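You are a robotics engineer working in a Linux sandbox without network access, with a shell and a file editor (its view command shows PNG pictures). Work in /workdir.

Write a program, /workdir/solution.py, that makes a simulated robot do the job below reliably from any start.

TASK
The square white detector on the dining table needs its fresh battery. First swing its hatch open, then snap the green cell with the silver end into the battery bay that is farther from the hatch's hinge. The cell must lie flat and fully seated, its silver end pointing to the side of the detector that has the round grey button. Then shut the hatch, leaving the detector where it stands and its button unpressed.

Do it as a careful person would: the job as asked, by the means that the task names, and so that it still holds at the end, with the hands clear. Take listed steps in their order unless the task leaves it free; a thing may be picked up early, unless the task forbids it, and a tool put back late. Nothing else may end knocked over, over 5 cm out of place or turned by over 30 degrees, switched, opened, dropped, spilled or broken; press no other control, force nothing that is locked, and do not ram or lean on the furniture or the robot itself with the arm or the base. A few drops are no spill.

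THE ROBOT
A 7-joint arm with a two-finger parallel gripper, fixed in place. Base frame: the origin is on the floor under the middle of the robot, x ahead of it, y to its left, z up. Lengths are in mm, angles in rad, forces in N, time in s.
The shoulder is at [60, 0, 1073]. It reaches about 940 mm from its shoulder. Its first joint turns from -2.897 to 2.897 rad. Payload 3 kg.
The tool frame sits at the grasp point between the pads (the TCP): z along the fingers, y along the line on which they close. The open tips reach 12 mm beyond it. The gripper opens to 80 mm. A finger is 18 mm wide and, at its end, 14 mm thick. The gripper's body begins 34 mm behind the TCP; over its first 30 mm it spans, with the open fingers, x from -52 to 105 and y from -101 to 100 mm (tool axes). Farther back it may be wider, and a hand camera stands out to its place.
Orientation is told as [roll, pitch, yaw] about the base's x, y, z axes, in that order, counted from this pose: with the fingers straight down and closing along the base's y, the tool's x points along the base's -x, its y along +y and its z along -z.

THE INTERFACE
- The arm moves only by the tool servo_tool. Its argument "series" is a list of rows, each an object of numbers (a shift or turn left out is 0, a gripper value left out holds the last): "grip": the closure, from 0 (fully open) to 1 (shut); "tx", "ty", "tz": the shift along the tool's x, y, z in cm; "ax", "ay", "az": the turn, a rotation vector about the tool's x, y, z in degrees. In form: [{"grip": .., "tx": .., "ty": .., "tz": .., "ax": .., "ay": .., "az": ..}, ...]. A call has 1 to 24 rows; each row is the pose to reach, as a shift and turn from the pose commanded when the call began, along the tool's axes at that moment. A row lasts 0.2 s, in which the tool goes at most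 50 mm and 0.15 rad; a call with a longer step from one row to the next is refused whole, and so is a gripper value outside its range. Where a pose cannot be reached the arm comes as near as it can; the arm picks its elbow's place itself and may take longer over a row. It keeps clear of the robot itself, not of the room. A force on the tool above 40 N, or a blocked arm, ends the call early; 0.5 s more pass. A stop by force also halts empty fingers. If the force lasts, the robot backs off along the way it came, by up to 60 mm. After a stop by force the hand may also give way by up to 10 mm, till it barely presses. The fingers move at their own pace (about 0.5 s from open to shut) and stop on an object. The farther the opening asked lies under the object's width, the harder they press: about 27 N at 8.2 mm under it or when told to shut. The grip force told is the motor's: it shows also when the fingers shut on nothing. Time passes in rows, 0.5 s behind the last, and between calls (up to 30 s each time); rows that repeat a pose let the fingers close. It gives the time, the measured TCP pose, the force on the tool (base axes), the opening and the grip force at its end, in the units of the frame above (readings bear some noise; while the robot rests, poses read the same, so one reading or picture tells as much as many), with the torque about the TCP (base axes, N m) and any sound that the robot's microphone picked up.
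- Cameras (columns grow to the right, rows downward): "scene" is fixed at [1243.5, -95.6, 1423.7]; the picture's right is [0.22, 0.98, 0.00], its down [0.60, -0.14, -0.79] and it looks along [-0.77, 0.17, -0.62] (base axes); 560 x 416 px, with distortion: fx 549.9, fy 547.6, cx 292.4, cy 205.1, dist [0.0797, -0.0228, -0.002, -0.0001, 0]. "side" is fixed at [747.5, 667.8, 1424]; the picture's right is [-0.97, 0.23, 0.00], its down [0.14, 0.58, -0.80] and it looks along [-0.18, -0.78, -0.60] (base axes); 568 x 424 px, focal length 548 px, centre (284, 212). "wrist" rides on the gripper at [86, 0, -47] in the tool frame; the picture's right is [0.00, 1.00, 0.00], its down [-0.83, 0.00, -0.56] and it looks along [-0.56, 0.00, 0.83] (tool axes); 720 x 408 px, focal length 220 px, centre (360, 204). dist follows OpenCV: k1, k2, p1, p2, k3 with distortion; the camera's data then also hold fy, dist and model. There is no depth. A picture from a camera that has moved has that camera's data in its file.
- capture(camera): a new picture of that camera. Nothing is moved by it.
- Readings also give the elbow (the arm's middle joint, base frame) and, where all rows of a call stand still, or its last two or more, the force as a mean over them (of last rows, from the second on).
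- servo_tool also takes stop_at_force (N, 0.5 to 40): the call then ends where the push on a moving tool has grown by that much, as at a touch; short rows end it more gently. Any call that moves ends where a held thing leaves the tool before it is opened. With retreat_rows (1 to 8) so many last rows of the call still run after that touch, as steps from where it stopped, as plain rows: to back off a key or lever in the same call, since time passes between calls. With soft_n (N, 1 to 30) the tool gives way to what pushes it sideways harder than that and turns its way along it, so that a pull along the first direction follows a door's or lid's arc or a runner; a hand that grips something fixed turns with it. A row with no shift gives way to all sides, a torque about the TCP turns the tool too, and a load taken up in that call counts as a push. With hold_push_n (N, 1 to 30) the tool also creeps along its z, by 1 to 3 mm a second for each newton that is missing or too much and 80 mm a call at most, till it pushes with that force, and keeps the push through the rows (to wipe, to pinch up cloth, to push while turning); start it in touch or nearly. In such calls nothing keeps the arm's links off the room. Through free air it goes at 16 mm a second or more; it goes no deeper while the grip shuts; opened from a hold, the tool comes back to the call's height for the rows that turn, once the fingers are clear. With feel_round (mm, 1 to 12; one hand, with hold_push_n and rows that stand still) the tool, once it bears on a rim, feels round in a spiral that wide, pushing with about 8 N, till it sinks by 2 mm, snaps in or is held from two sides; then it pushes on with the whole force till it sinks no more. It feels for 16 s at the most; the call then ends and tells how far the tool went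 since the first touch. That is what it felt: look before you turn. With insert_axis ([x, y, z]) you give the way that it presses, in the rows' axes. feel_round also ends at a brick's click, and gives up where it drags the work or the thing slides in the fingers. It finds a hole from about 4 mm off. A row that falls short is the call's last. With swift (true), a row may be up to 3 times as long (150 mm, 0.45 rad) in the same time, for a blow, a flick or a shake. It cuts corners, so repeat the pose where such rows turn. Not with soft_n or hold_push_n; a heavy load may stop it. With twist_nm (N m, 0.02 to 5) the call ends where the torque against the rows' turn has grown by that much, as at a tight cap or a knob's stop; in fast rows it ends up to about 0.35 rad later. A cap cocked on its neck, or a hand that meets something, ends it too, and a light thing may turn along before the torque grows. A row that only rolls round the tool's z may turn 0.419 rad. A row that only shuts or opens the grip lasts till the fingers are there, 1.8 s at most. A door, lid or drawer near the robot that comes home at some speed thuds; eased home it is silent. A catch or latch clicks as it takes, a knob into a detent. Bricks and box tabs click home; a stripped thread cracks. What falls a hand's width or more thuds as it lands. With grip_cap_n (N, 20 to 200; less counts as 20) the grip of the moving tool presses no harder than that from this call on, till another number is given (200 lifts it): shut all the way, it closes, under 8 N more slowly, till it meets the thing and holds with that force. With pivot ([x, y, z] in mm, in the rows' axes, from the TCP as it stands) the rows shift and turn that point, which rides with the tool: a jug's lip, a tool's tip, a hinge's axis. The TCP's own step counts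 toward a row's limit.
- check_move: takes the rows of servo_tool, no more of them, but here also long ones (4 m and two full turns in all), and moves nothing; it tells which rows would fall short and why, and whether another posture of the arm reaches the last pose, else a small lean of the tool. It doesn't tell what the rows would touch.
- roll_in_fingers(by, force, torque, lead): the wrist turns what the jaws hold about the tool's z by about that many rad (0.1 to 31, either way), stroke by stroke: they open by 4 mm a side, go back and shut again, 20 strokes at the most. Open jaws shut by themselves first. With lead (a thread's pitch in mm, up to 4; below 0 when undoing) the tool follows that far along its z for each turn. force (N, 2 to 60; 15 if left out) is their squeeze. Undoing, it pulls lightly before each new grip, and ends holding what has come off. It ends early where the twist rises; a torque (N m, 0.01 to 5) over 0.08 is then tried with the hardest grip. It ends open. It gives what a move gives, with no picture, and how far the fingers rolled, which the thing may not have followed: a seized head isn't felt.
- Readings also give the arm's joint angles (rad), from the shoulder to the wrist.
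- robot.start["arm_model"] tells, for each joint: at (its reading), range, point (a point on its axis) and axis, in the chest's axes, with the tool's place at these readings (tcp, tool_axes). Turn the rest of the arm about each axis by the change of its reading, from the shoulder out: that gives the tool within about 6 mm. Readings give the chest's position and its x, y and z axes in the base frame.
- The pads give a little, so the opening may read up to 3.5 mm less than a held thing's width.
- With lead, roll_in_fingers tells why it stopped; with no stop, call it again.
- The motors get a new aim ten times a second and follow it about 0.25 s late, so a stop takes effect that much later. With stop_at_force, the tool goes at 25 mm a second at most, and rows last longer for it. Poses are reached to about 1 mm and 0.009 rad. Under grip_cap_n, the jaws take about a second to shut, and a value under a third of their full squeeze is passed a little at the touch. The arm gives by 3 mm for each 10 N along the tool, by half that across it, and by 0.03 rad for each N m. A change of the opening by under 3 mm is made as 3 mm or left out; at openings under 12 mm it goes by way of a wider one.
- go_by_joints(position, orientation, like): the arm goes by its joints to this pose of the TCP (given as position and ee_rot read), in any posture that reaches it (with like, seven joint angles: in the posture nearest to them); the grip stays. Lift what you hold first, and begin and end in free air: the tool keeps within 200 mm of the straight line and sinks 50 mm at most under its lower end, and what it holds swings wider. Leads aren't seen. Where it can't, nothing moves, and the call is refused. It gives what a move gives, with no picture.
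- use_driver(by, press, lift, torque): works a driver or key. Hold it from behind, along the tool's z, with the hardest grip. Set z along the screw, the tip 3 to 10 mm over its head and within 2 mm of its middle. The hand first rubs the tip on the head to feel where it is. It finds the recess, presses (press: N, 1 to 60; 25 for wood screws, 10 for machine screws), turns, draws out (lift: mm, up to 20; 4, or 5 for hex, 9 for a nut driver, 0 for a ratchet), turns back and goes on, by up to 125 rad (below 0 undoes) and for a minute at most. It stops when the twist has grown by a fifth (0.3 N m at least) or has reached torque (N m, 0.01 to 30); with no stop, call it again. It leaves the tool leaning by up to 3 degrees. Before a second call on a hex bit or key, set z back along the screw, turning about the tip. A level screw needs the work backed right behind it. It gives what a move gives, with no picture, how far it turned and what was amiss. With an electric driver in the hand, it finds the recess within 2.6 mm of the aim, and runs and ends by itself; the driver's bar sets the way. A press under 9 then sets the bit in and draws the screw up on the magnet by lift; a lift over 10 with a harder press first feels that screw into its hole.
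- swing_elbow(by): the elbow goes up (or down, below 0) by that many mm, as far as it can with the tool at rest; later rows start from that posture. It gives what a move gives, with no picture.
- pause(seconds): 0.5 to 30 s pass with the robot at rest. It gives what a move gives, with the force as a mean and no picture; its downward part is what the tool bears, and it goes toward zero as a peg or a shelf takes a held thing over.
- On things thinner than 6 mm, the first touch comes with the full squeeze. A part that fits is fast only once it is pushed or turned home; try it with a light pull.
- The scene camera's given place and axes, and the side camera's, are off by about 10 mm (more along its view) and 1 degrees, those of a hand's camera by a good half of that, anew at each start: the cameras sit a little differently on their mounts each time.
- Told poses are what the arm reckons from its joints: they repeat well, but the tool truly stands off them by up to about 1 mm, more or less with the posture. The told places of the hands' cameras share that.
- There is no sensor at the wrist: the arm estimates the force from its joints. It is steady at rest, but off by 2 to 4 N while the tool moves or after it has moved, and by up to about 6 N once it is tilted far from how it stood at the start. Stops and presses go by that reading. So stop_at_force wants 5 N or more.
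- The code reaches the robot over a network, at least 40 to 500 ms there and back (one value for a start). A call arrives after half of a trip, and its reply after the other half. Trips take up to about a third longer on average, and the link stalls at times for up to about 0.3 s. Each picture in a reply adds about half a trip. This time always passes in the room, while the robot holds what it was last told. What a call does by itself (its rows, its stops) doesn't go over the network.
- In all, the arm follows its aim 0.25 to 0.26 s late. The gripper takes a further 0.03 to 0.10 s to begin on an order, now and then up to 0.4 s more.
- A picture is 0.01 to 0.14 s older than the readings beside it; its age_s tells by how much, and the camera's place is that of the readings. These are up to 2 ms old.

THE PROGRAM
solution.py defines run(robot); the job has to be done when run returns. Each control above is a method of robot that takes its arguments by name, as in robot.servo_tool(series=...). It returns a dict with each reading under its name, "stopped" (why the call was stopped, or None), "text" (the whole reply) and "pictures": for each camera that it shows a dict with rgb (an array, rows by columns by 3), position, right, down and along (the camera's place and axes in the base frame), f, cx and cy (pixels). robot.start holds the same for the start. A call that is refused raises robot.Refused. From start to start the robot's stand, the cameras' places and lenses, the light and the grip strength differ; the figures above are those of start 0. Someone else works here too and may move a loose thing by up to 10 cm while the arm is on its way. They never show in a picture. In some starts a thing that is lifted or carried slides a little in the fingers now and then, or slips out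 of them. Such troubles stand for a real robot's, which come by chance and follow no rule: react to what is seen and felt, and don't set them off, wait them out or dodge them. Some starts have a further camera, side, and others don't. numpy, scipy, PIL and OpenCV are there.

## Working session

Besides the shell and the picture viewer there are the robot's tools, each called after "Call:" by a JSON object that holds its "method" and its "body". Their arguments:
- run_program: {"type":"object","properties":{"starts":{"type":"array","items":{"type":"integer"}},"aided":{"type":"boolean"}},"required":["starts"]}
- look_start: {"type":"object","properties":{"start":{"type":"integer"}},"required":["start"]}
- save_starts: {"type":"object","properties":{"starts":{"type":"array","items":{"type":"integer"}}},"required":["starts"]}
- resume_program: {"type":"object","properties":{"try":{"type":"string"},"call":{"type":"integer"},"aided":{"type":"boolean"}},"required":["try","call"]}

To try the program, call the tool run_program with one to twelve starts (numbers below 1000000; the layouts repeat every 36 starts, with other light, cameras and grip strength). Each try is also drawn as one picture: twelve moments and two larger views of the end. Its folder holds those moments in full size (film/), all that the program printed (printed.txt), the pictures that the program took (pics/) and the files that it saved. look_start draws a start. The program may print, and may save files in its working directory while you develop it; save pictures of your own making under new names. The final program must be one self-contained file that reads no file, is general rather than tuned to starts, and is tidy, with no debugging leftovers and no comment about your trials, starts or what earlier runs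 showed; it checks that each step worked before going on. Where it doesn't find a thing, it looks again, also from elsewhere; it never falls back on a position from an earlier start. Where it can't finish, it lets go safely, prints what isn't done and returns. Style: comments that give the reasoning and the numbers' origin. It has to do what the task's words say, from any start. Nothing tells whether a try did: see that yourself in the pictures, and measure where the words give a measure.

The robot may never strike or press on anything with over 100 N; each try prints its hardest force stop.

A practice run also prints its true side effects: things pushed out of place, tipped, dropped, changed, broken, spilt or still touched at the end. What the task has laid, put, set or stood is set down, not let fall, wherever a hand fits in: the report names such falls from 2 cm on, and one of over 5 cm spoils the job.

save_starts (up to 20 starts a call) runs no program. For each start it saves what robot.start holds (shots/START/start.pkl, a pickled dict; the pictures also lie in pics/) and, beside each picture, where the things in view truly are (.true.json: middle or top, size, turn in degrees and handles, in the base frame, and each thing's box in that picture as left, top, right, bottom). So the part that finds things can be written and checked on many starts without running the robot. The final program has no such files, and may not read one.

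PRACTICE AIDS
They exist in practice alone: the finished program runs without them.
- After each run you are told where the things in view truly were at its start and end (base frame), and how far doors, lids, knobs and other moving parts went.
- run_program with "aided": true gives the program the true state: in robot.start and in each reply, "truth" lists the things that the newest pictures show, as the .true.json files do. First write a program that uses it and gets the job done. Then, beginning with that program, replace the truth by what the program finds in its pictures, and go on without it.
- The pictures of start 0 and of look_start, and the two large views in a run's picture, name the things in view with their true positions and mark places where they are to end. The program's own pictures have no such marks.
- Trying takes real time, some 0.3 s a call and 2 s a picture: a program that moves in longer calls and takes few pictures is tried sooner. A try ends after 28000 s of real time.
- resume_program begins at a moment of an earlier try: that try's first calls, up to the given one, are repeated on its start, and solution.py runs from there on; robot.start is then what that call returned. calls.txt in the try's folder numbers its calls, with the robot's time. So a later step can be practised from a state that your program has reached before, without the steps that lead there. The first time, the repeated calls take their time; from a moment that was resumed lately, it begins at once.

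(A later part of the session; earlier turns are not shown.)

View /workdir/v/m_scene.png

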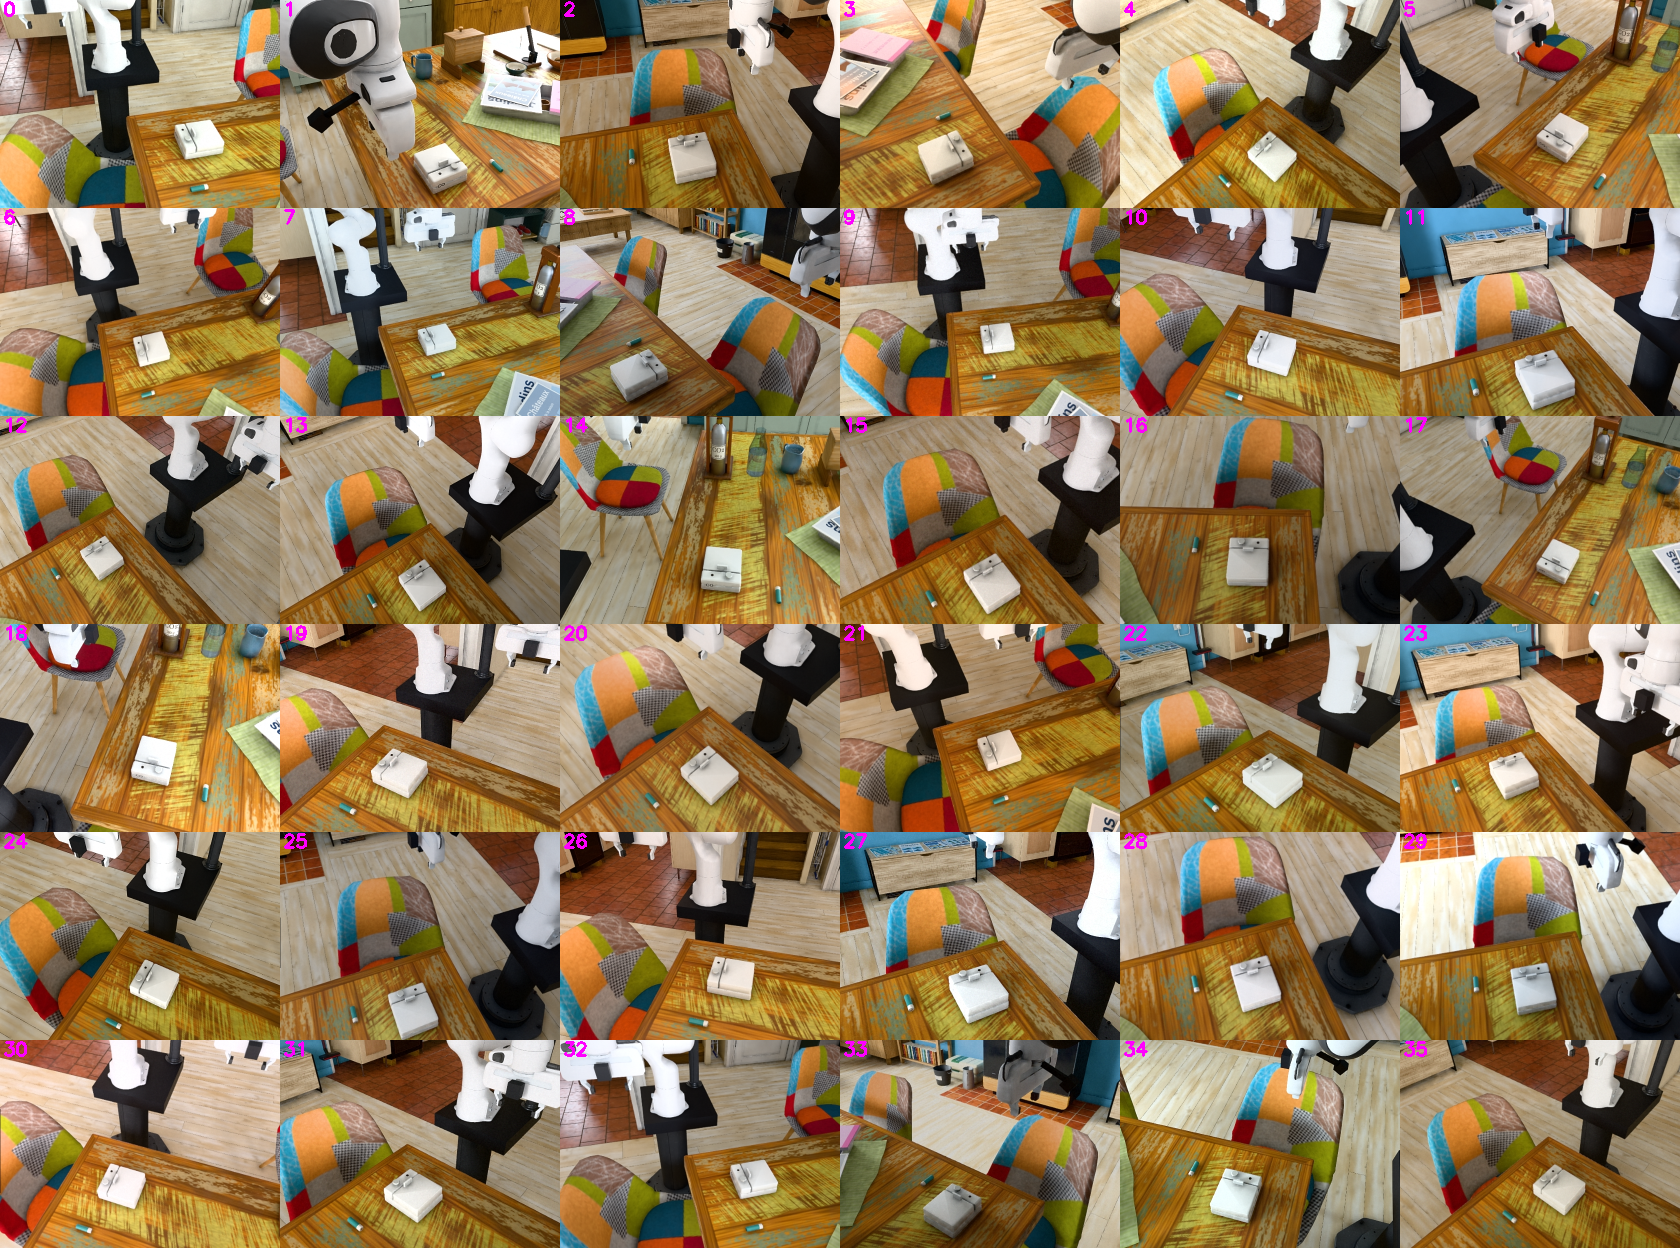

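View /workdir/v/c_scene.png

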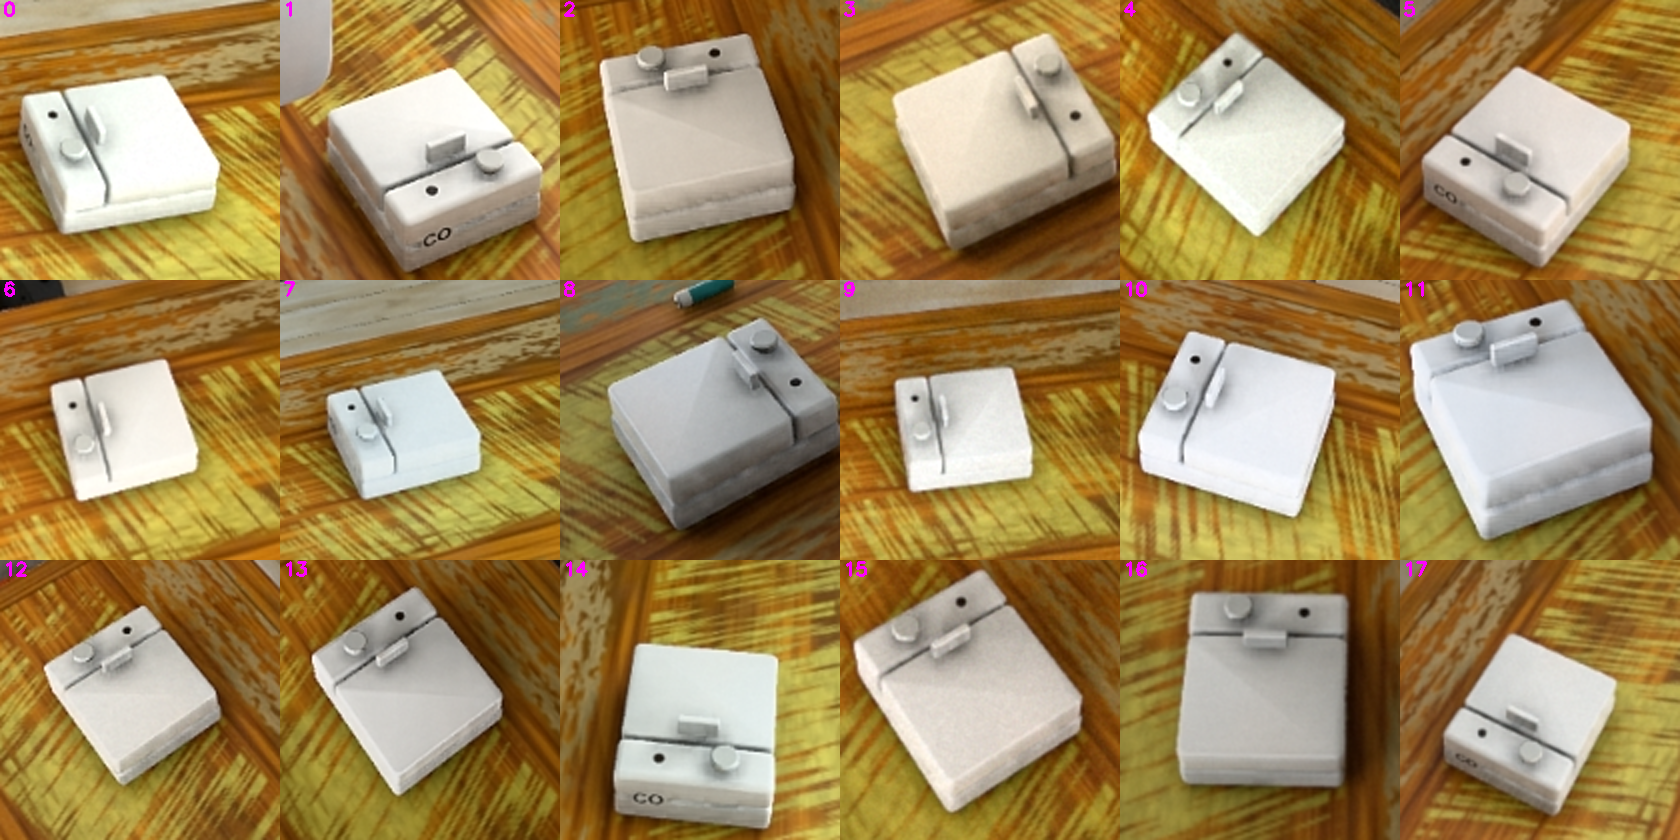

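```bash
cd /workdir; cat > lib.py <<'E'
import numpy as np, pickle, math
from scipy.spatial.transform import Rotation as Rot
R0=np.diag([-1.,1.,-1.])
def rot(ax,deg): return Rot.from_rotvec(np.radians(deg)*np.asarray(ax,float)).as_matrix()
def down(yaw,lean=0):
    "lean about tool y"
    return rot([0,0,1],yaw)@R0@rot([0,1,0],lean)
class Arm:
    def __init__(s,robot):
        s.r=robot; s.log=[]; s.take(robot.start)
    def take(s,o):
        s.o=o
        if 'position' in o:
            s.p=np.array(o['position'],float); s.R=Rot.from_euler('xyz',o['ee_rot']).as_matrix()@R0
        return o
    def rows(s,poses,grip=None):
        out=[]
        for p,R in poses:
            t=s.R.T@(np.asarray(p)-s.p)/10; a=np.degrees(Rot.from_matrix(s.R.T@R).as_rotvec())
            d=dict(tx=t[0],ty=t[1],tz=t[2],ax=a[0],ay=a[1],az=a[2]); d={k:float(v) for k,v in d.items()}
            if grip is not None: d['grip']=grip
            out.append(d)
        return out
    def servo(s,rows,**k):
        o=s.take(s.r.servo_tool(series=rows,**k)); return o
    def show(s,tag):
        o=s.o
        print(tag,'t',o['time'],'p',o['position'],'r',o['ee_rot'],'F',o['wrist_force'],'T',o['ft_torque'],'op',o['opening'],o['gripper_force'],'stop',o['stopped'],[l for l in o['text'].split('\n') if 'sound' in l or 'heard' in l],list(o.get('pictures',{})))
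    def go(s,p,R=None,grip=None,step=40,astep=7.5,**k):
        p=np.asarray(p,float); R=s.R if R is None else R
        while True:
            rv=Rot.from_matrix(s.R.T@R).as_rotvec(); d=p-s.p
            n=max(1,math.ceil(np.linalg.norm(d)/step),math.ceil(np.degrees(np.linalg.norm(rv))/astep))
            m=min(n,22)
            P=[(s.p+d*i/n,s.R@Rot.from_rotvec(rv*i/n).as_matrix()) for i in range(1,m+1)]
            if m==n and 'stop_at_force' not in k: P.append(P[-1])
            o=s.servo(s.rows(P,grip),**k)
            if m==n or o['stopped']: return o
    def grip(s,mm,**k):
        return s.servo([{'grip':float(1-mm/80)}]*2,**k)
    def snap(s,name,cam='wrist'):
        o=s.r.capture(camera=cam); pic=dict(o['pictures'][cam]); pic['p']=s.p.copy(); pic['R']=s.R.copy(); pic['truth']=o.get('truth'); pic['opening']=s.o['opening']
        pickle.dump(pic,open(f'{name}.pkl','wb')); return pic
def truth(o,name):
    t=o['truth']; t=t['things'] if isinstance(t,dict) else t
    return [x for x in t if x['name']==name][0]
E
cat > solution.py <<'E'
import sys; sys.path.insert(0,'/workdir')
from lib import *
def run(robot):
    a=Arm(robot)
    h=truth(robot.start,'detector hatch'); H=np.array(h['handles'][0]); print(h)
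    a.go([a.p[0],a.p[1],1080]); print(a.o['text']); print(a.o.keys())
    a.go(H+[0,20,200],down(0)); a.show('above'); a.snap('a0')
    a.go(H+[0,20,70],down(0)); a.show('above'); a.snap('a1')
    a.go(H+[0,10,70],down(90)); a.show('above'); a.snap('a2')
    a.go(H+[0,-30,35],down(90)); a.show('above'); a.snap('a3')
    a.go(H+[0,20,70],down(179)); a.show('above'); a.snap('a4')
    C=np.array(truth(robot.start,'rechargeable cell')['centre'])
    a.go([C[0],C[1],900],down(179)); a.go(C+[0,0,50],down(179)); a.show('above'); a.snap('a5'); a.snap('a6','scene'); a.snap('a7','side')
    o=robot.capture(camera='wrist'); print(o.keys(), o['text'])
E
```

```text
(no output)
```

Call:
{"method": "run_program", "body": {"starts": [0], "aided": true}}

```text
start 0: the program ran to its end; ended at 20 s after 17 calls; force stops 0; side effects: none; picture: runs/003_start0/film.png
truly, at the start (base frame, mm): detector hatch middle [670.0, 222.0, 814.0], turned to -0.0 degrees (shut 0.0, open 110.0); rechargeable cell middle [830.0, 150.0, 777.0], turned 90.0 degrees; detector front bay top [670.0, 198.0, 795.0], turned 0.0 degrees
truly, at the end (base frame, mm): detector hatch middle [670.0, 222.0, 814.0], turned to -0.0 degrees (shut 0.0, open 110.0); rechargeable cell middle [814.0, 213.0, 777.0], turned 89.0 degrees; detector front bay top [670.0, 198.0, 795.0], turned 0.0 degrees; detector test button middle [690.0, 162.0, 827.0], slid to -0.0 (shut 0.0, open 4.0); carbon monoxide detector middle [670.0, 207.0, 795.0], turned 0.0 degrees; woven place mat middle [1115.0, 316.0, 771.0], its own corners [[1371.0, 242.0, 772.0], [1104.0, 569.0, 772.0], [868.0, 390.0, 772.0], [1135.0, 63.0, 772.0]], 100% lying open
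truly, parts that move: detector hatch turns from 0 (shut) to 110 (open) degrees: -0 at the start, -0 to -0 on the way, -0 at the end; detector test button slides from 0 (shut) to 4 (open) mm: -0 at the start, -0 to -0 on the way, -0 at the end
{'name': 'detector hatch', 'centre': [670.0, 222.0, 814.0], 'handles': [[670.0, 187.0, 830.0]], 'moves': 'turns', 'axis': [-1.0, 0.0, 0.0], 'pivot': [670.0, 270.0, 797.0], 'now': -0.0, 'shut_open': [0.0, 110.0]}
time: 1.0
position: [390.7, -206.9, 1080.1]
ee_rot: [0.002, 0.002, 0.0]
wrist_force: [-0.3, 0.5, -0.5]
ft_torque: [0.01, 0.02, 0.11]
opening: 80.0
gripper_force: 0.0
joint angles: [-0.454, -0.494, -0.098, 2.539, -0.052, 1.096, -0.515]
elbow: [-13.2, 27.0, 1390.1]
joints allow a turn about the tool's z of: [3.491, -4.014]
chest position: [-0.1, -0.1, 1073.1]
chest axes: [[1.0, 0.0, 0.0], [0.0, 1.0, 0.0], [0.0, 0.0, 1.0]]
dict_keys(['stopped', 'text', 'time', 'position', 'ee_rot', 'wrist_force', 'ft_torque', 'opening', 'gripper_force', 'joint angles', 'elbow', "joints allow a turn about the tool's z of", 'chest position', 'chest axes', 'truth', 'pictures'])
above t 4.5 p [669.9, 207.1, 1029.0] r [0.0, 0.004, 0.0] F [-0.8, -0.9, -0.1] T [0.05, -0.05, 0.04] op 80.0 0.1 stop None [] []
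above t 6.6 p [670.0, 206.6, 900.2] r [-0.003, -0.004, 0.002] F [0.4, -0.5, 0.3] T [-0.02, 0.09, 0.06] op 80.0 0.0 stop None [] []
above t 10.2 p [671.1, 196.8, 900.0] r [0.002, 0.0, 1.57] F [0.5, -0.1, 1.2] T [-0.15, 0.06, -0.02] op 80.0 0.0 stop None [] []
above t 11.9 p [669.8, 157.4, 865.3] r [0.002, 0.0, 1.569] F [-0.6, 0.5, -0.3] T [-0.09, 0.01, 0.1] op 80.0 0.0 stop None [] []
above t 15.5 p [669.9, 206.9, 899.7] r [-0.002, 0.002, 3.124] F [-0.5, 0.5, 0.2] T [-0.03, 0.08, 0.16] op 80.0 0.1 stop None [] []
above t 19.0 p [829.8, 150.1, 827.2] r [-0.002, 0.002, 3.123] F [-0.6, -0.1, 0.2] T [-0.07, -0.1, 0.1] op 80.0 0.0 stop None [] []
dict_keys(['stopped', 'text', 'taken', 'truth', 'pictures']) taken
```

```bash
cd /workdir; ls runs/003_start0 runs/003_start0/pics; cat runs/003_start0/calls.txt | cut -c1-150 | head -8; cat > sh.py <<'E'
import sys,pickle,cv2,numpy as np
d=sys.argv[1]; names=sys.argv[2].split(','); sc=float(sys.argv[3]) if len(sys.argv)>3 else 1
crop=[int(x) for x in sys.argv[4].split(',')] if len(sys.argv)>4 else None
ims=[]
for n in names:
    im=pickle.load(open(f'{d}/{n}.pkl','rb'))['rgb']
    if crop: im=im[crop[1]:crop[3],crop[0]:crop[2]]
    else: im=cv2.copyMakeBorder(im,0,max(0,424-im.shape[0]),0,max(0,720-im.shape[1]),0)[:424,:720]
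    im=cv2.resize(im,None,fx=sc,fy=sc,interpolation=cv2.INTER_CUBIC); cv2.putText(im,n,(3,18),0,.6,(255,0,255),2); ims.append(im)
k=max(1,min(len(ims),1700//ims[0].shape[1]))
while len(ims)%k: ims.append(ims[0]*0)
cv2.imwrite('/workdir/v/s.png',np.vstack([np.hstack(ims[i:i+k]) for i in range(0,len(ims),k)])[...,::-1])
E
python3 sh.py runs/003_start0 a0,a1,a2,a3,a4,a5,a6,a7 1
```

```text
runs/003_start0:
a0.pkl
a1.pkl
a2.pkl
a3.pkl
a4.pkl
a5.pkl
a6.pkl
a7.pkl
calls.txt
film
film.png
pics
printed.txt
solution.py

runs/003_start0/pics:
000_scene.json
000_scene.png
000_side.json
000_side.png
000_wrist.json
000_wrist.png
003_wrist.json
003_wrist.png
006_wrist.json
006_wrist.png
008_wrist.json
008_wrist.png
011_wrist.json
011_wrist.png
013_wrist.json
013_wrist.png
017_wrist.json
017_wrist.png
018_scene.json
018_scene.png
019_side.json
019_side.png
020_wrist.json
020_wrist.png
1 1.0 s servo_tool
2 4.5 s servo_tool
3 4.8 s capture
4 6.6 s servo_tool
5 6.8 s capture
6 10.2 s servo_tool
7 10.4 s capture
8 11.9 s servo_tool
```

View /workdir/v/s.png

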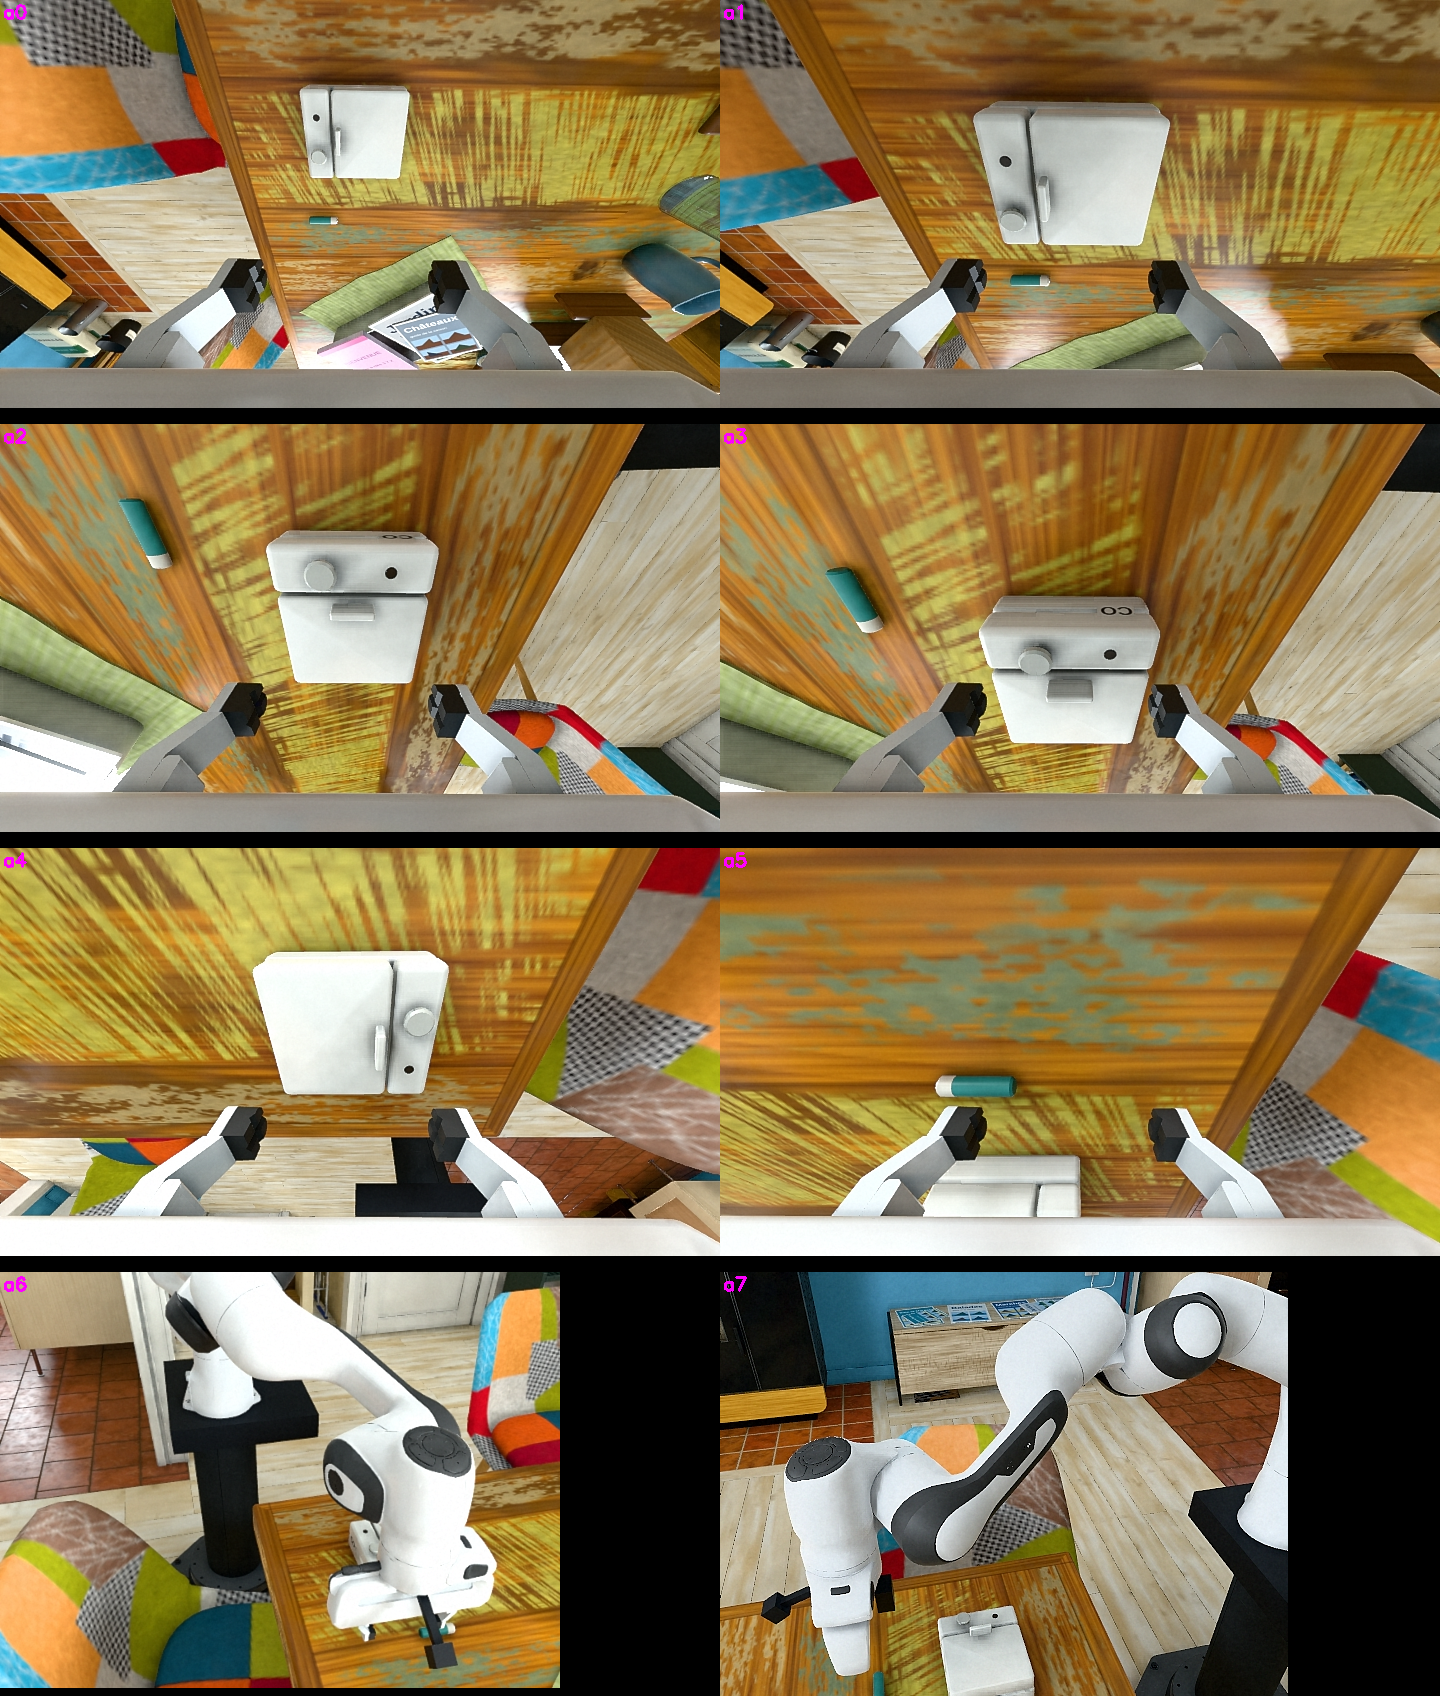

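```bash
cd /workdir; python3 sh.py runs/003_start0 a1,a2,a3,a4 3 210,90,490,330
```

```text
(no output)
```

View /workdir/v/s.png

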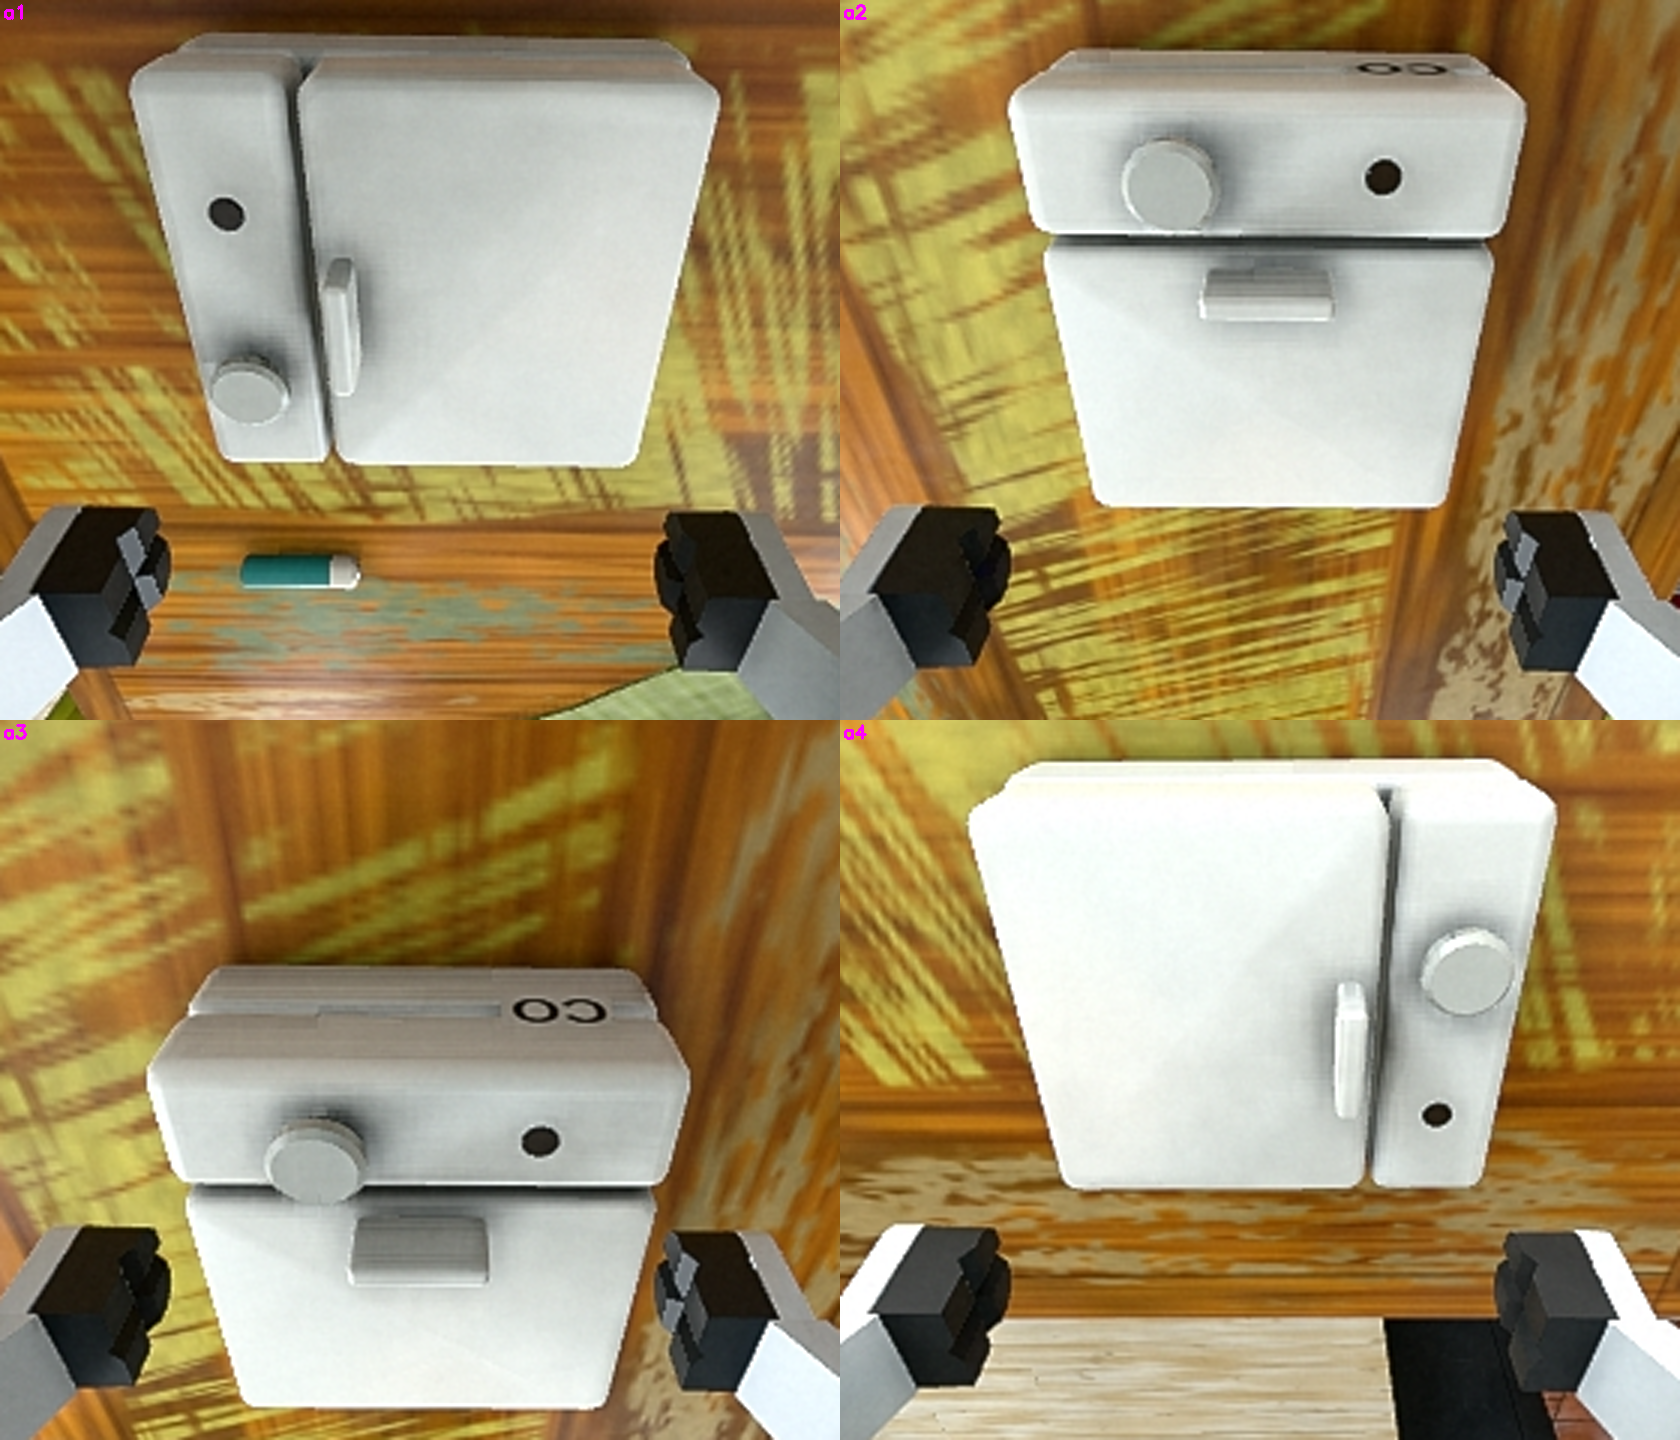

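```bash
cd /workdir; cat > solution.py <<'E'
import sys; sys.path.insert(0,'/workdir')
from lib import *
def run(robot):
    a=Arm(robot)
    h=truth(robot.start,'detector hatch'); H=np.array(h['handles'][0]); P=np.array(h['pivot'])
    a.go([a.p[0],a.p[1],1080])
    a.go(H+[0,0,70],down(90),grip=1-44/80)
    G=H+[0,0,4]
    a.go(G+[0,0,20],down(90)); a.go(G,down(90),stop_at_force=10); a.go(G,down(90)); a.show('at fin'); a.snap('b0')
    a.grip(0,grip_cap_n=30); a.show('grip'); a.snap('b1')
    p0,R1=a.p.copy(),a.R.copy()
    def pose(th):
        Q=rot([-1,0,0],th); return P+Q@(p0-P),Q@R1
    for th in (1,2,3,4,6,8,12,20,30,45):
        a.go(*pose(th),astep=3); a.show(f'th{th}')
        if th in (4,12,45):
            pic=a.snap(f'c{th}','scene'); print([ (t['name'],t.get('now'),t.get('centre'),t.get('tilt')) for t in pic['truth']])
    a.grip(44); a.go(a.p-40*a.R[:,2]); a.show('released'); robot.pause(seconds=2)
    pic=a.snap('d0','scene'); print([ (t['name'],t.get('now'),t.get('centre'),t.get('tilt')) for t in pic['truth']])
    a.snap('d1'); a.snap('d2','side')
E
```

```text
(no output)
```

Call:
{"method": "run_program", "body": {"starts": [1], "aided": true}}

```text
start 1: the program ran to its end; ended at 26 s after 27 calls; force stops 0; side effects: none; picture: runs/004_start1/film.png
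truly, at the start (base frame, mm): detector hatch middle [570.0, 222.0, 814.0], turned to -0.0 degrees (shut 0.0, open 110.0); rechargeable cell middle [730.0, 150.0, 777.0], turned 90.0 degrees; detector front bay top [570.0, 198.0, 795.0], turned 0.0 degrees; detector test button middle [590.0, 162.0, 827.0], slid to -0.0 (shut 0.0, open 4.0); carbon monoxide detector middle [570.0, 207.0, 795.0], turned 0.0 degrees
truly, at the end (base frame, mm): detector hatch middle [569.0, 250.0, 842.0], turned to 43.6 degrees (shut 0.0, open 110.0); rechargeable cell middle [730.0, 150.0, 777.0], turned 90.0 degrees; detector front bay top [569.0, 200.0, 795.0], turned 0.0 degrees; detector test button middle [589.0, 164.0, 827.0], slid to -0.0 (shut 0.0, open 4.0); carbon monoxide detector middle [569.0, 210.0, 795.0], turned 0.0 degrees
truly, parts that move: detector hatch turns from 0 (shut) to 110 (open) degrees: -0 at the start, -0 to 43.6 on the way, 43.6 at the end; detector test button slides from 0 (shut) to 4 (open) mm: -0 at the start, -0 to -0 on the way, -0 at the end
19, 1.572] F [-1.5, -0.8, -1.1] T [0.07, -0.11, 0.03] op 29.7 25.2 stop None [] []
th2 t 11.7 p [569.0, 188.5, 837.2] r [0.0, 0.04, 1.573] F [-1.9, 0.1, -1.6] T [-0.13, -0.27, -0.06] op 29.7 25.4 stop None [] []
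th3 t 12.7 p [569.8, 189.8, 838.3] r [0.007, 0.058, 1.573] F [0.0, 0.2, -3.0] T [-0.05, -0.08, 0.01] op 29.7 25.7 stop None [] []
th4 t 13.6 p [569.2, 189.6, 839.8] r [-0.002, 0.075, 1.573] F [-0.9, -0.7, -2.3] T [-0.01, -0.15, 0.04] op 29.7 25.3 stop None [] []
[('detector hatch', 3.8, [569.0, 223.0, 817.0], None), ('rechargeable cell', None, [730.0, 150.0, 777.0], 0), ('detector front bay', None, None, None), ('detector test button', -0.0, [589.0, 162.0, 827.0], None), ('carbon monoxide detector', None, [569.0, 207.0, 795.0], 0)]
th6 t 14.7 p [569.4, 192.3, 843.2] r [0.002, 0.112, 1.573] F [-2.0, -0.1, -0.5] T [0.0, -0.41, 0.0] op 29.7 25.5 stop None [] []
th8 t 15.6 p [569.8, 192.5, 844.8] r [0.002, 0.143, 1.571] F [-1.4, 0.1, -1.6] T [0.02, -0.25, 0.03] op 29.7 24.8 stop None [] []
th12 t 16.8 p [569.6, 196.8, 850.5] r [0.002, 0.216, 1.571] F [-1.1, -1.0, -1.5] T [0.0, -0.07, -0.13] op 29.7 25.1 stop None [] []
[('detector hatch', 11.7, [570.0, 227.0, 824.0], None), ('rechargeable cell', None, [730.0, 150.0, 777.0], 0), ('detector front bay', None, None, None), ('detector test button', -0.0, [590.0, 163.0, 827.0], None), ('carbon monoxide detector', None, [570.0, 208.0, 795.0], 0)]
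th20 t 18.2 p [569.0, 205.9, 860.8] r [0.004, 0.349, 1.578] F [-1.8, 1.2, -2.6] T [-0.09, -0.19, 0.12] op 29.7 25.3 stop None [] []
th30 t 19.8 p [569.6, 217.0, 870.0] r [0.004, 0.532, 1.568] F [-2.7, 0.5, -0.1] T [-0.16, -0.29, 0.07] op 29.7 25.0 stop None [] []
th45 t 21.5 p [569.2, 238.3, 881.6] r [0.005, 0.791, 1.576] F [-0.9, 1.3, -2.2] T [0.04, -0.06, -0.01] op 29.7 24.6 stop None [] []
[('detector hatch', 43.6, [569.0, 250.0, 842.0], None), ('rechargeable cell', None, [730.0, 150.0, 777.0], 0), ('detector front bay', None, None, None), ('detector test button', -0.0, [589.0, 164.0, 827.0], None), ('carbon monoxide detector', None, [569.0, 210.0, 795.0], 0)]
released t 23.7 p [569.7, 266.6, 909.8] r [0.005, 0.789, 1.576] F [-2.1, 1.0, -0.9] T [-0.04, -0.13, 0.05] op 43.8 0.1 stop None [] []
[('detector hatch', 43.6, [569.0, 250.0, 842.0], None), ('rechargeable cell', None, [730.0, 150.0, 777.0], 0), ('detector front bay', None, None, None), ('detector test button', -0.0, [589.0, 164.0, 827.0], None), ('carbon monoxide detector', None, [569.0, 210.0, 795.0], 0)]
```

```bash
cd /workdir; head -3 runs/004_start1/printed.txt; tail -3 runs/004_start1/calls.txt; python3 sh.py runs/004_start1 b0,b1,c45,d0,d1,d2 1
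```

```text
at fin t 7.6 p [570.1, 186.9, 834.2] r [0.002, 0.003, 1.573] F [-0.9, -0.9, 0.1] T [0.15, -0.1, 0.06] op 44.1 0.1 stop None [] []
grip t 9.7 p [569.4, 187.4, 834.1] r [0.002, 0.005, 1.573] F [-1.4, -1.5, -0.4] T [0.2, -0.14, 0.05] op 29.7 25.0 stop None [] []
th1 t 10.8 p [569.7, 188.3, 835.1] r [0.0, 0.019, 1.572] F [-1.5, -0.8, -1.1] T [0.07, -0.11, 0.03] op 29.7 25.2 stop None [] []
25 26.3 s capture
26 26.4 s capture
27 26.4 s capture
```

View /workdir/v/s.png

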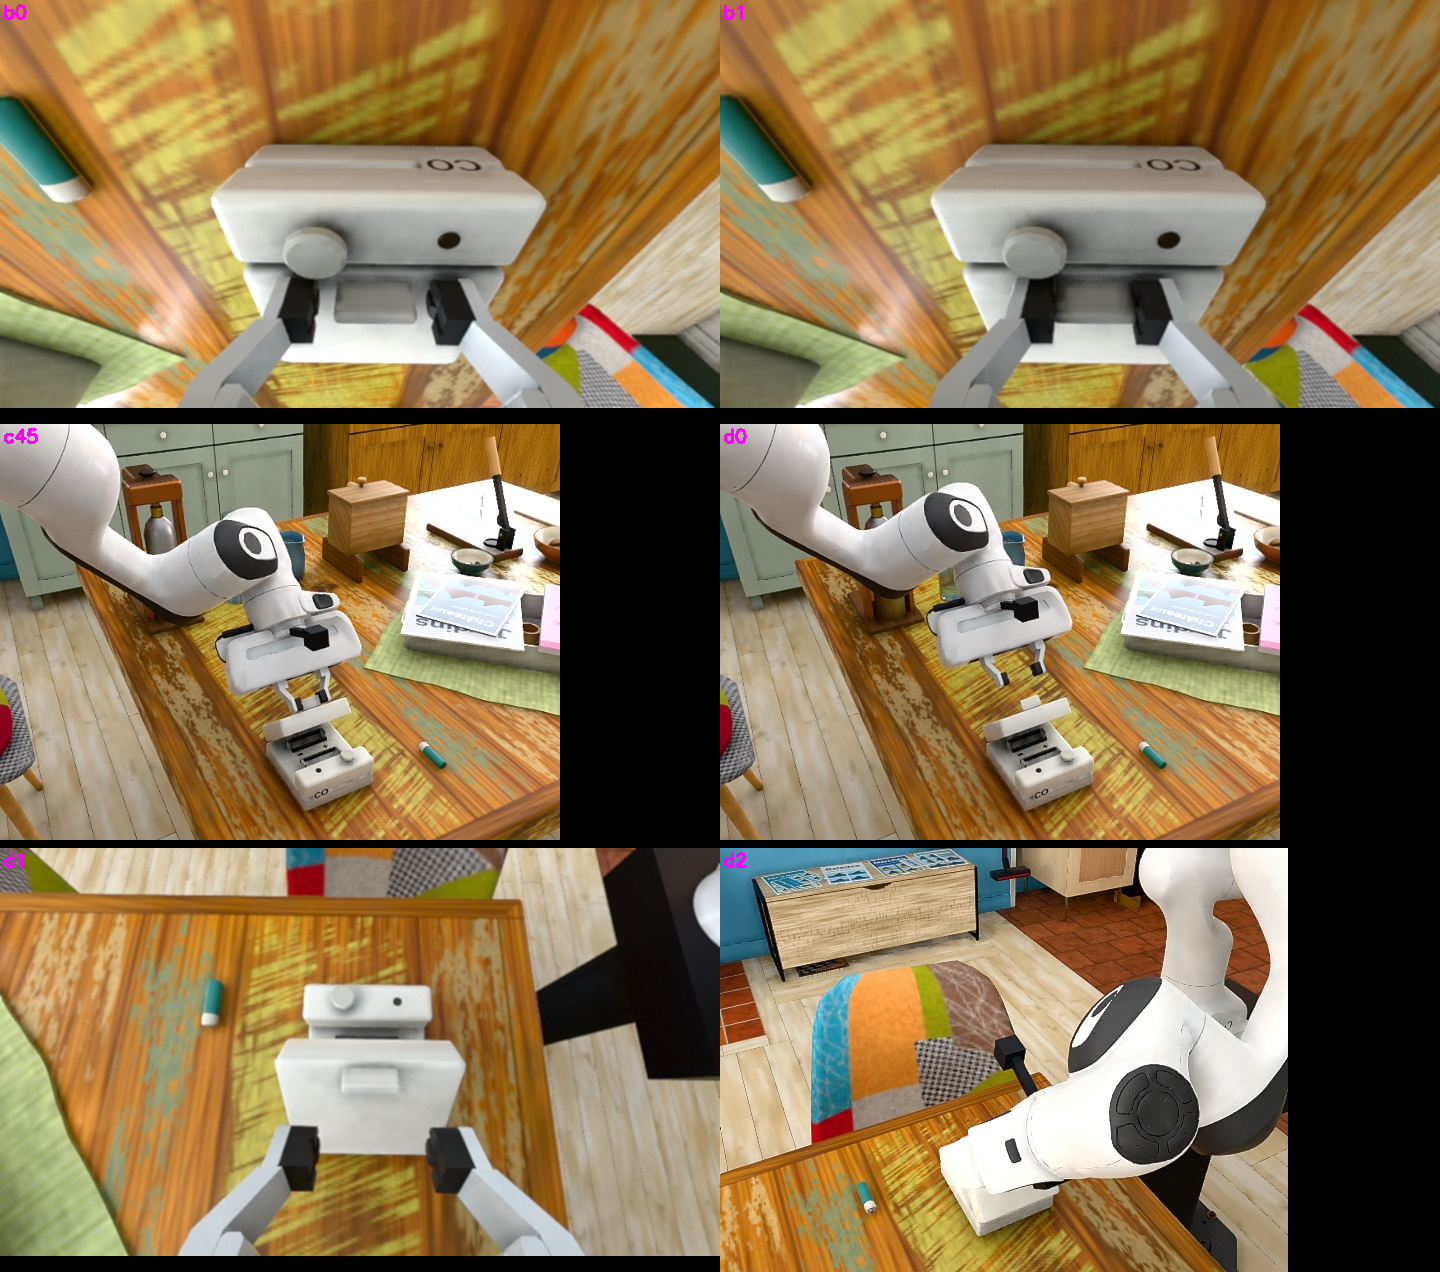

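```bash
cd /workdir; python3 - <<'E'
s=open('lib.py').read()
s=s.replace("""[l for l in o['text'].split('\\n') if 'sound' in l or 'heard' in l],list(o.get('pictures',{})))""","""{k:v for k,v in o.items() if k not in KNOWN} or '')""")
s=s.replace("class Arm:","""KNOWN=['stopped', 'text', 'time', 'position', 'ee_rot', 'wrist_force', 'ft_torque', 'opening', 'gripper_force', 'joint angles', 'elbow', "joints allow a turn about the tool's z of", 'chest position', 'chest axes', 'truth', 'pictures']
def tr(pic): print('   ',[(t['name'][-6:],t.get('now'),t.get('centre',t.get('top')),t.get('yaw'),t.get('tilt')) for t in pic['truth'] if 'detector' in t['name'] or 'cell' in t['name']])
class Arm:""")
open('lib.py','w').write(s)
E
cat > solution.py <<'E'
import sys; sys.path.insert(0,'/workdir')
from lib import *
def run(robot):
    a=Arm(robot)
    h=truth(robot.capture(camera='scene'),'detector hatch'); P=np.array(h['pivot']); th0=h['now']; print(h)
    def pose(th,rel,up=38):
        Q=rot([-1,0,0],th); return P+Q@np.array([0,-83,up]),rot([-1,0,0],th+rel)@down(90)
    a.go(*pose(th0,0)); a.go(*pose(th0,-60)); a.show('regrip'); a.snap('e0')
    a.grip(0,grip_cap_n=30); a.show('grip')
    for th in (60,80,106):
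        t0=a.th if hasattr(a,'th') else th0
        n=int(np.ceil((th-t0)/5)); L=[pose(t0+(th-t0)*i/n,-60) for i in range(1,n+1)]
        a.servo(a.rows(L+L[-1:])); a.th=th; a.show(f'th{th}'); tr(a.snap(f'e{th}','scene'))
    a.grip(44); a.go(a.p-40*a.R[:,2]); a.go(a.p+[0,0,40],grip=0)
    B=P+[0,-72,0]
    a.go(B+[0,0,150],down(90)); a.snap('f0')
    a.go(B+[0,20,90],down(90)); a.snap('f1')
    a.go(B+[0,0,60],down(90)); a.snap('f2')
    a.go(B+[0,0,140],down(90)); a.go(B+[20,0,140],down(0)); a.snap('f3')
    a.go(B+[0,0,140],down(90)); a.go(B+[-20,0,140],down(179)); tr(a.snap('f4')); a.snap('f5','scene')
E
```

```text
(no output)
```

Call:
{"method": "resume_program", "body": {"try": "004_start1", "call": 24, "aided": true}}

```text
start 1: the program ran to its end; ended at 56 s after 27 calls; force stops 0; side effects: none; picture: runs/005_start1/film.png
truly, at the start (base frame, mm): detector hatch middle [570.0, 222.0, 814.0], turned to -0.0 degrees (shut 0.0, open 110.0); rechargeable cell middle [730.0, 150.0, 777.0], turned 90.0 degrees; detector front bay top [570.0, 198.0, 795.0], turned 0.0 degrees; detector test button middle [590.0, 162.0, 827.0], slid to -0.0 (shut 0.0, open 4.0); carbon monoxide detector middle [570.0, 207.0, 795.0], turned 0.0 degrees
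truly, at the end (base frame, mm): detector hatch middle [569.0, 302.0, 836.0], turned to 110.0 degrees (shut 0.0, open 110.0); rechargeable cell middle [730.0, 150.0, 777.0], turned 90.0 degrees; detector front bay top [569.0, 198.0, 795.0], turned 0.0 degrees; detector test button middle [589.0, 162.0, 827.0], slid to -0.0 (shut 0.0, open 4.0); carbon monoxide detector middle [569.0, 208.0, 795.0], turned 0.0 degrees
truly, parts that move: detector hatch turns from 0 (shut) to 110 (open) degrees: -0 at the start, -0 to 110 on the way, 110 at the end; detector test button slides from 0 (shut) to 4 (open) mm: -0 at the start, -0 to -0 on the way, -0 at the end; gas button slides from 0 (shut) to 4 (open) mm: -0 at the start, -0 to -0 on the way, -0 at the end
{'name': 'detector hatch', 'centre': [569.0, 250.0, 842.0], 'handles': [[569.0, 235.0, 878.0]], 'moves': 'turns', 'axis': [-1.0, 0.0, 0.0], 'pivot': [569.0, 272.0, 797.0], 'now': 43.6, 'shut_open': [0.0, 110.0]}
regrip t 29.8 p [568.6, 238.6, 882.3] r [-0.002, -0.29, 1.567] F [0.5, -1.7, -0.7] T [0.17, 0.05, 0.05] op 43.8 0.1 stop None 
grip t 31.3 p [568.5, 238.7, 882.3] r [-0.003, -0.29, 1.567] F [0.2, -2.3, -0.7] T [0.19, -0.07, 0.01] op 29.7 28.0 stop None {'mean force': [0.39, -2.05, -0.52]}
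th60 t 32.8 p [569.4, 263.8, 888.2] r [0.003, 0.002, 1.571] F [-1.1, 0.3, -2.3] T [0.09, -0.02, -0.02] op 29.7 27.7 stop None 
    [(' hatch', 58.5, [569.0, 264.0, 846.0], None, None), ('e cell', None, [730.0, 150.0, 777.0], 90.0, 0), ('nt bay', None, [570.0, 202.0, 795.0], 0.0, None), ('button', -0.0, [590.0, 166.0, 827.0], None, None), ('tector', None, [570.0, 211.0, 795.0], 0.0, 0)]
th80 t 34.5 p [568.8, 295.4, 886.0] r [-0.002, 0.351, 1.574] F [-0.9, -1.3, 1.5] T [-0.24, 0.01, 0.06] op 29.7 28.0 stop None 
    [(' hatch', 79.0, [569.0, 281.0, 847.0], None, None), ('e cell', None, [730.0, 150.0, 777.0], 90.0, 0), ('nt bay', None, [570.0, 201.0, 795.0], 0.0, None), ('tector', None, [570.0, 210.0, 795.0], 0.0, 0), ('button', -0.0, [590.0, 165.0, 827.0], None, None)]
th106 t 36.5 p [569.1, 331.5, 865.9] r [0.003, 0.803, 1.571] F [-2.5, 2.3, 2.4] T [0.05, -0.23, 0.24] op 29.7 28.0 stop None 
    [(' hatch', 106.6, [569.0, 300.0, 838.0], None, None), ('e cell', None, [730.0, 150.0, 777.0], 90.0, 0), ('nt bay', None, [569.0, 198.0, 795.0], 0.0, None), ('tector', None, [569.0, 208.0, 795.0], 0.0, 0), ('button', -0.0, [589.0, 162.0, 827.0], None, None)]
    [(' hatch', 110.0, [569.0, 302.0, 836.0], None, None), ('e cell', None, [730.0, 150.0, 777.0], 90.0, 0), ('nt bay', None, [569.0, 198.0, 795.0], 0.0, None), ('button', -0.0, [589.0, 162.0, 827.0], None, None), ('tector', None, [569.0, 208.0, 795.0], 0.0, 0)]
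```

```bash
cd /workdir; python3 sh.py runs/005_start1 f1,f2,f3,f4 3 230,30,510,300
```

```text
(no output)
```

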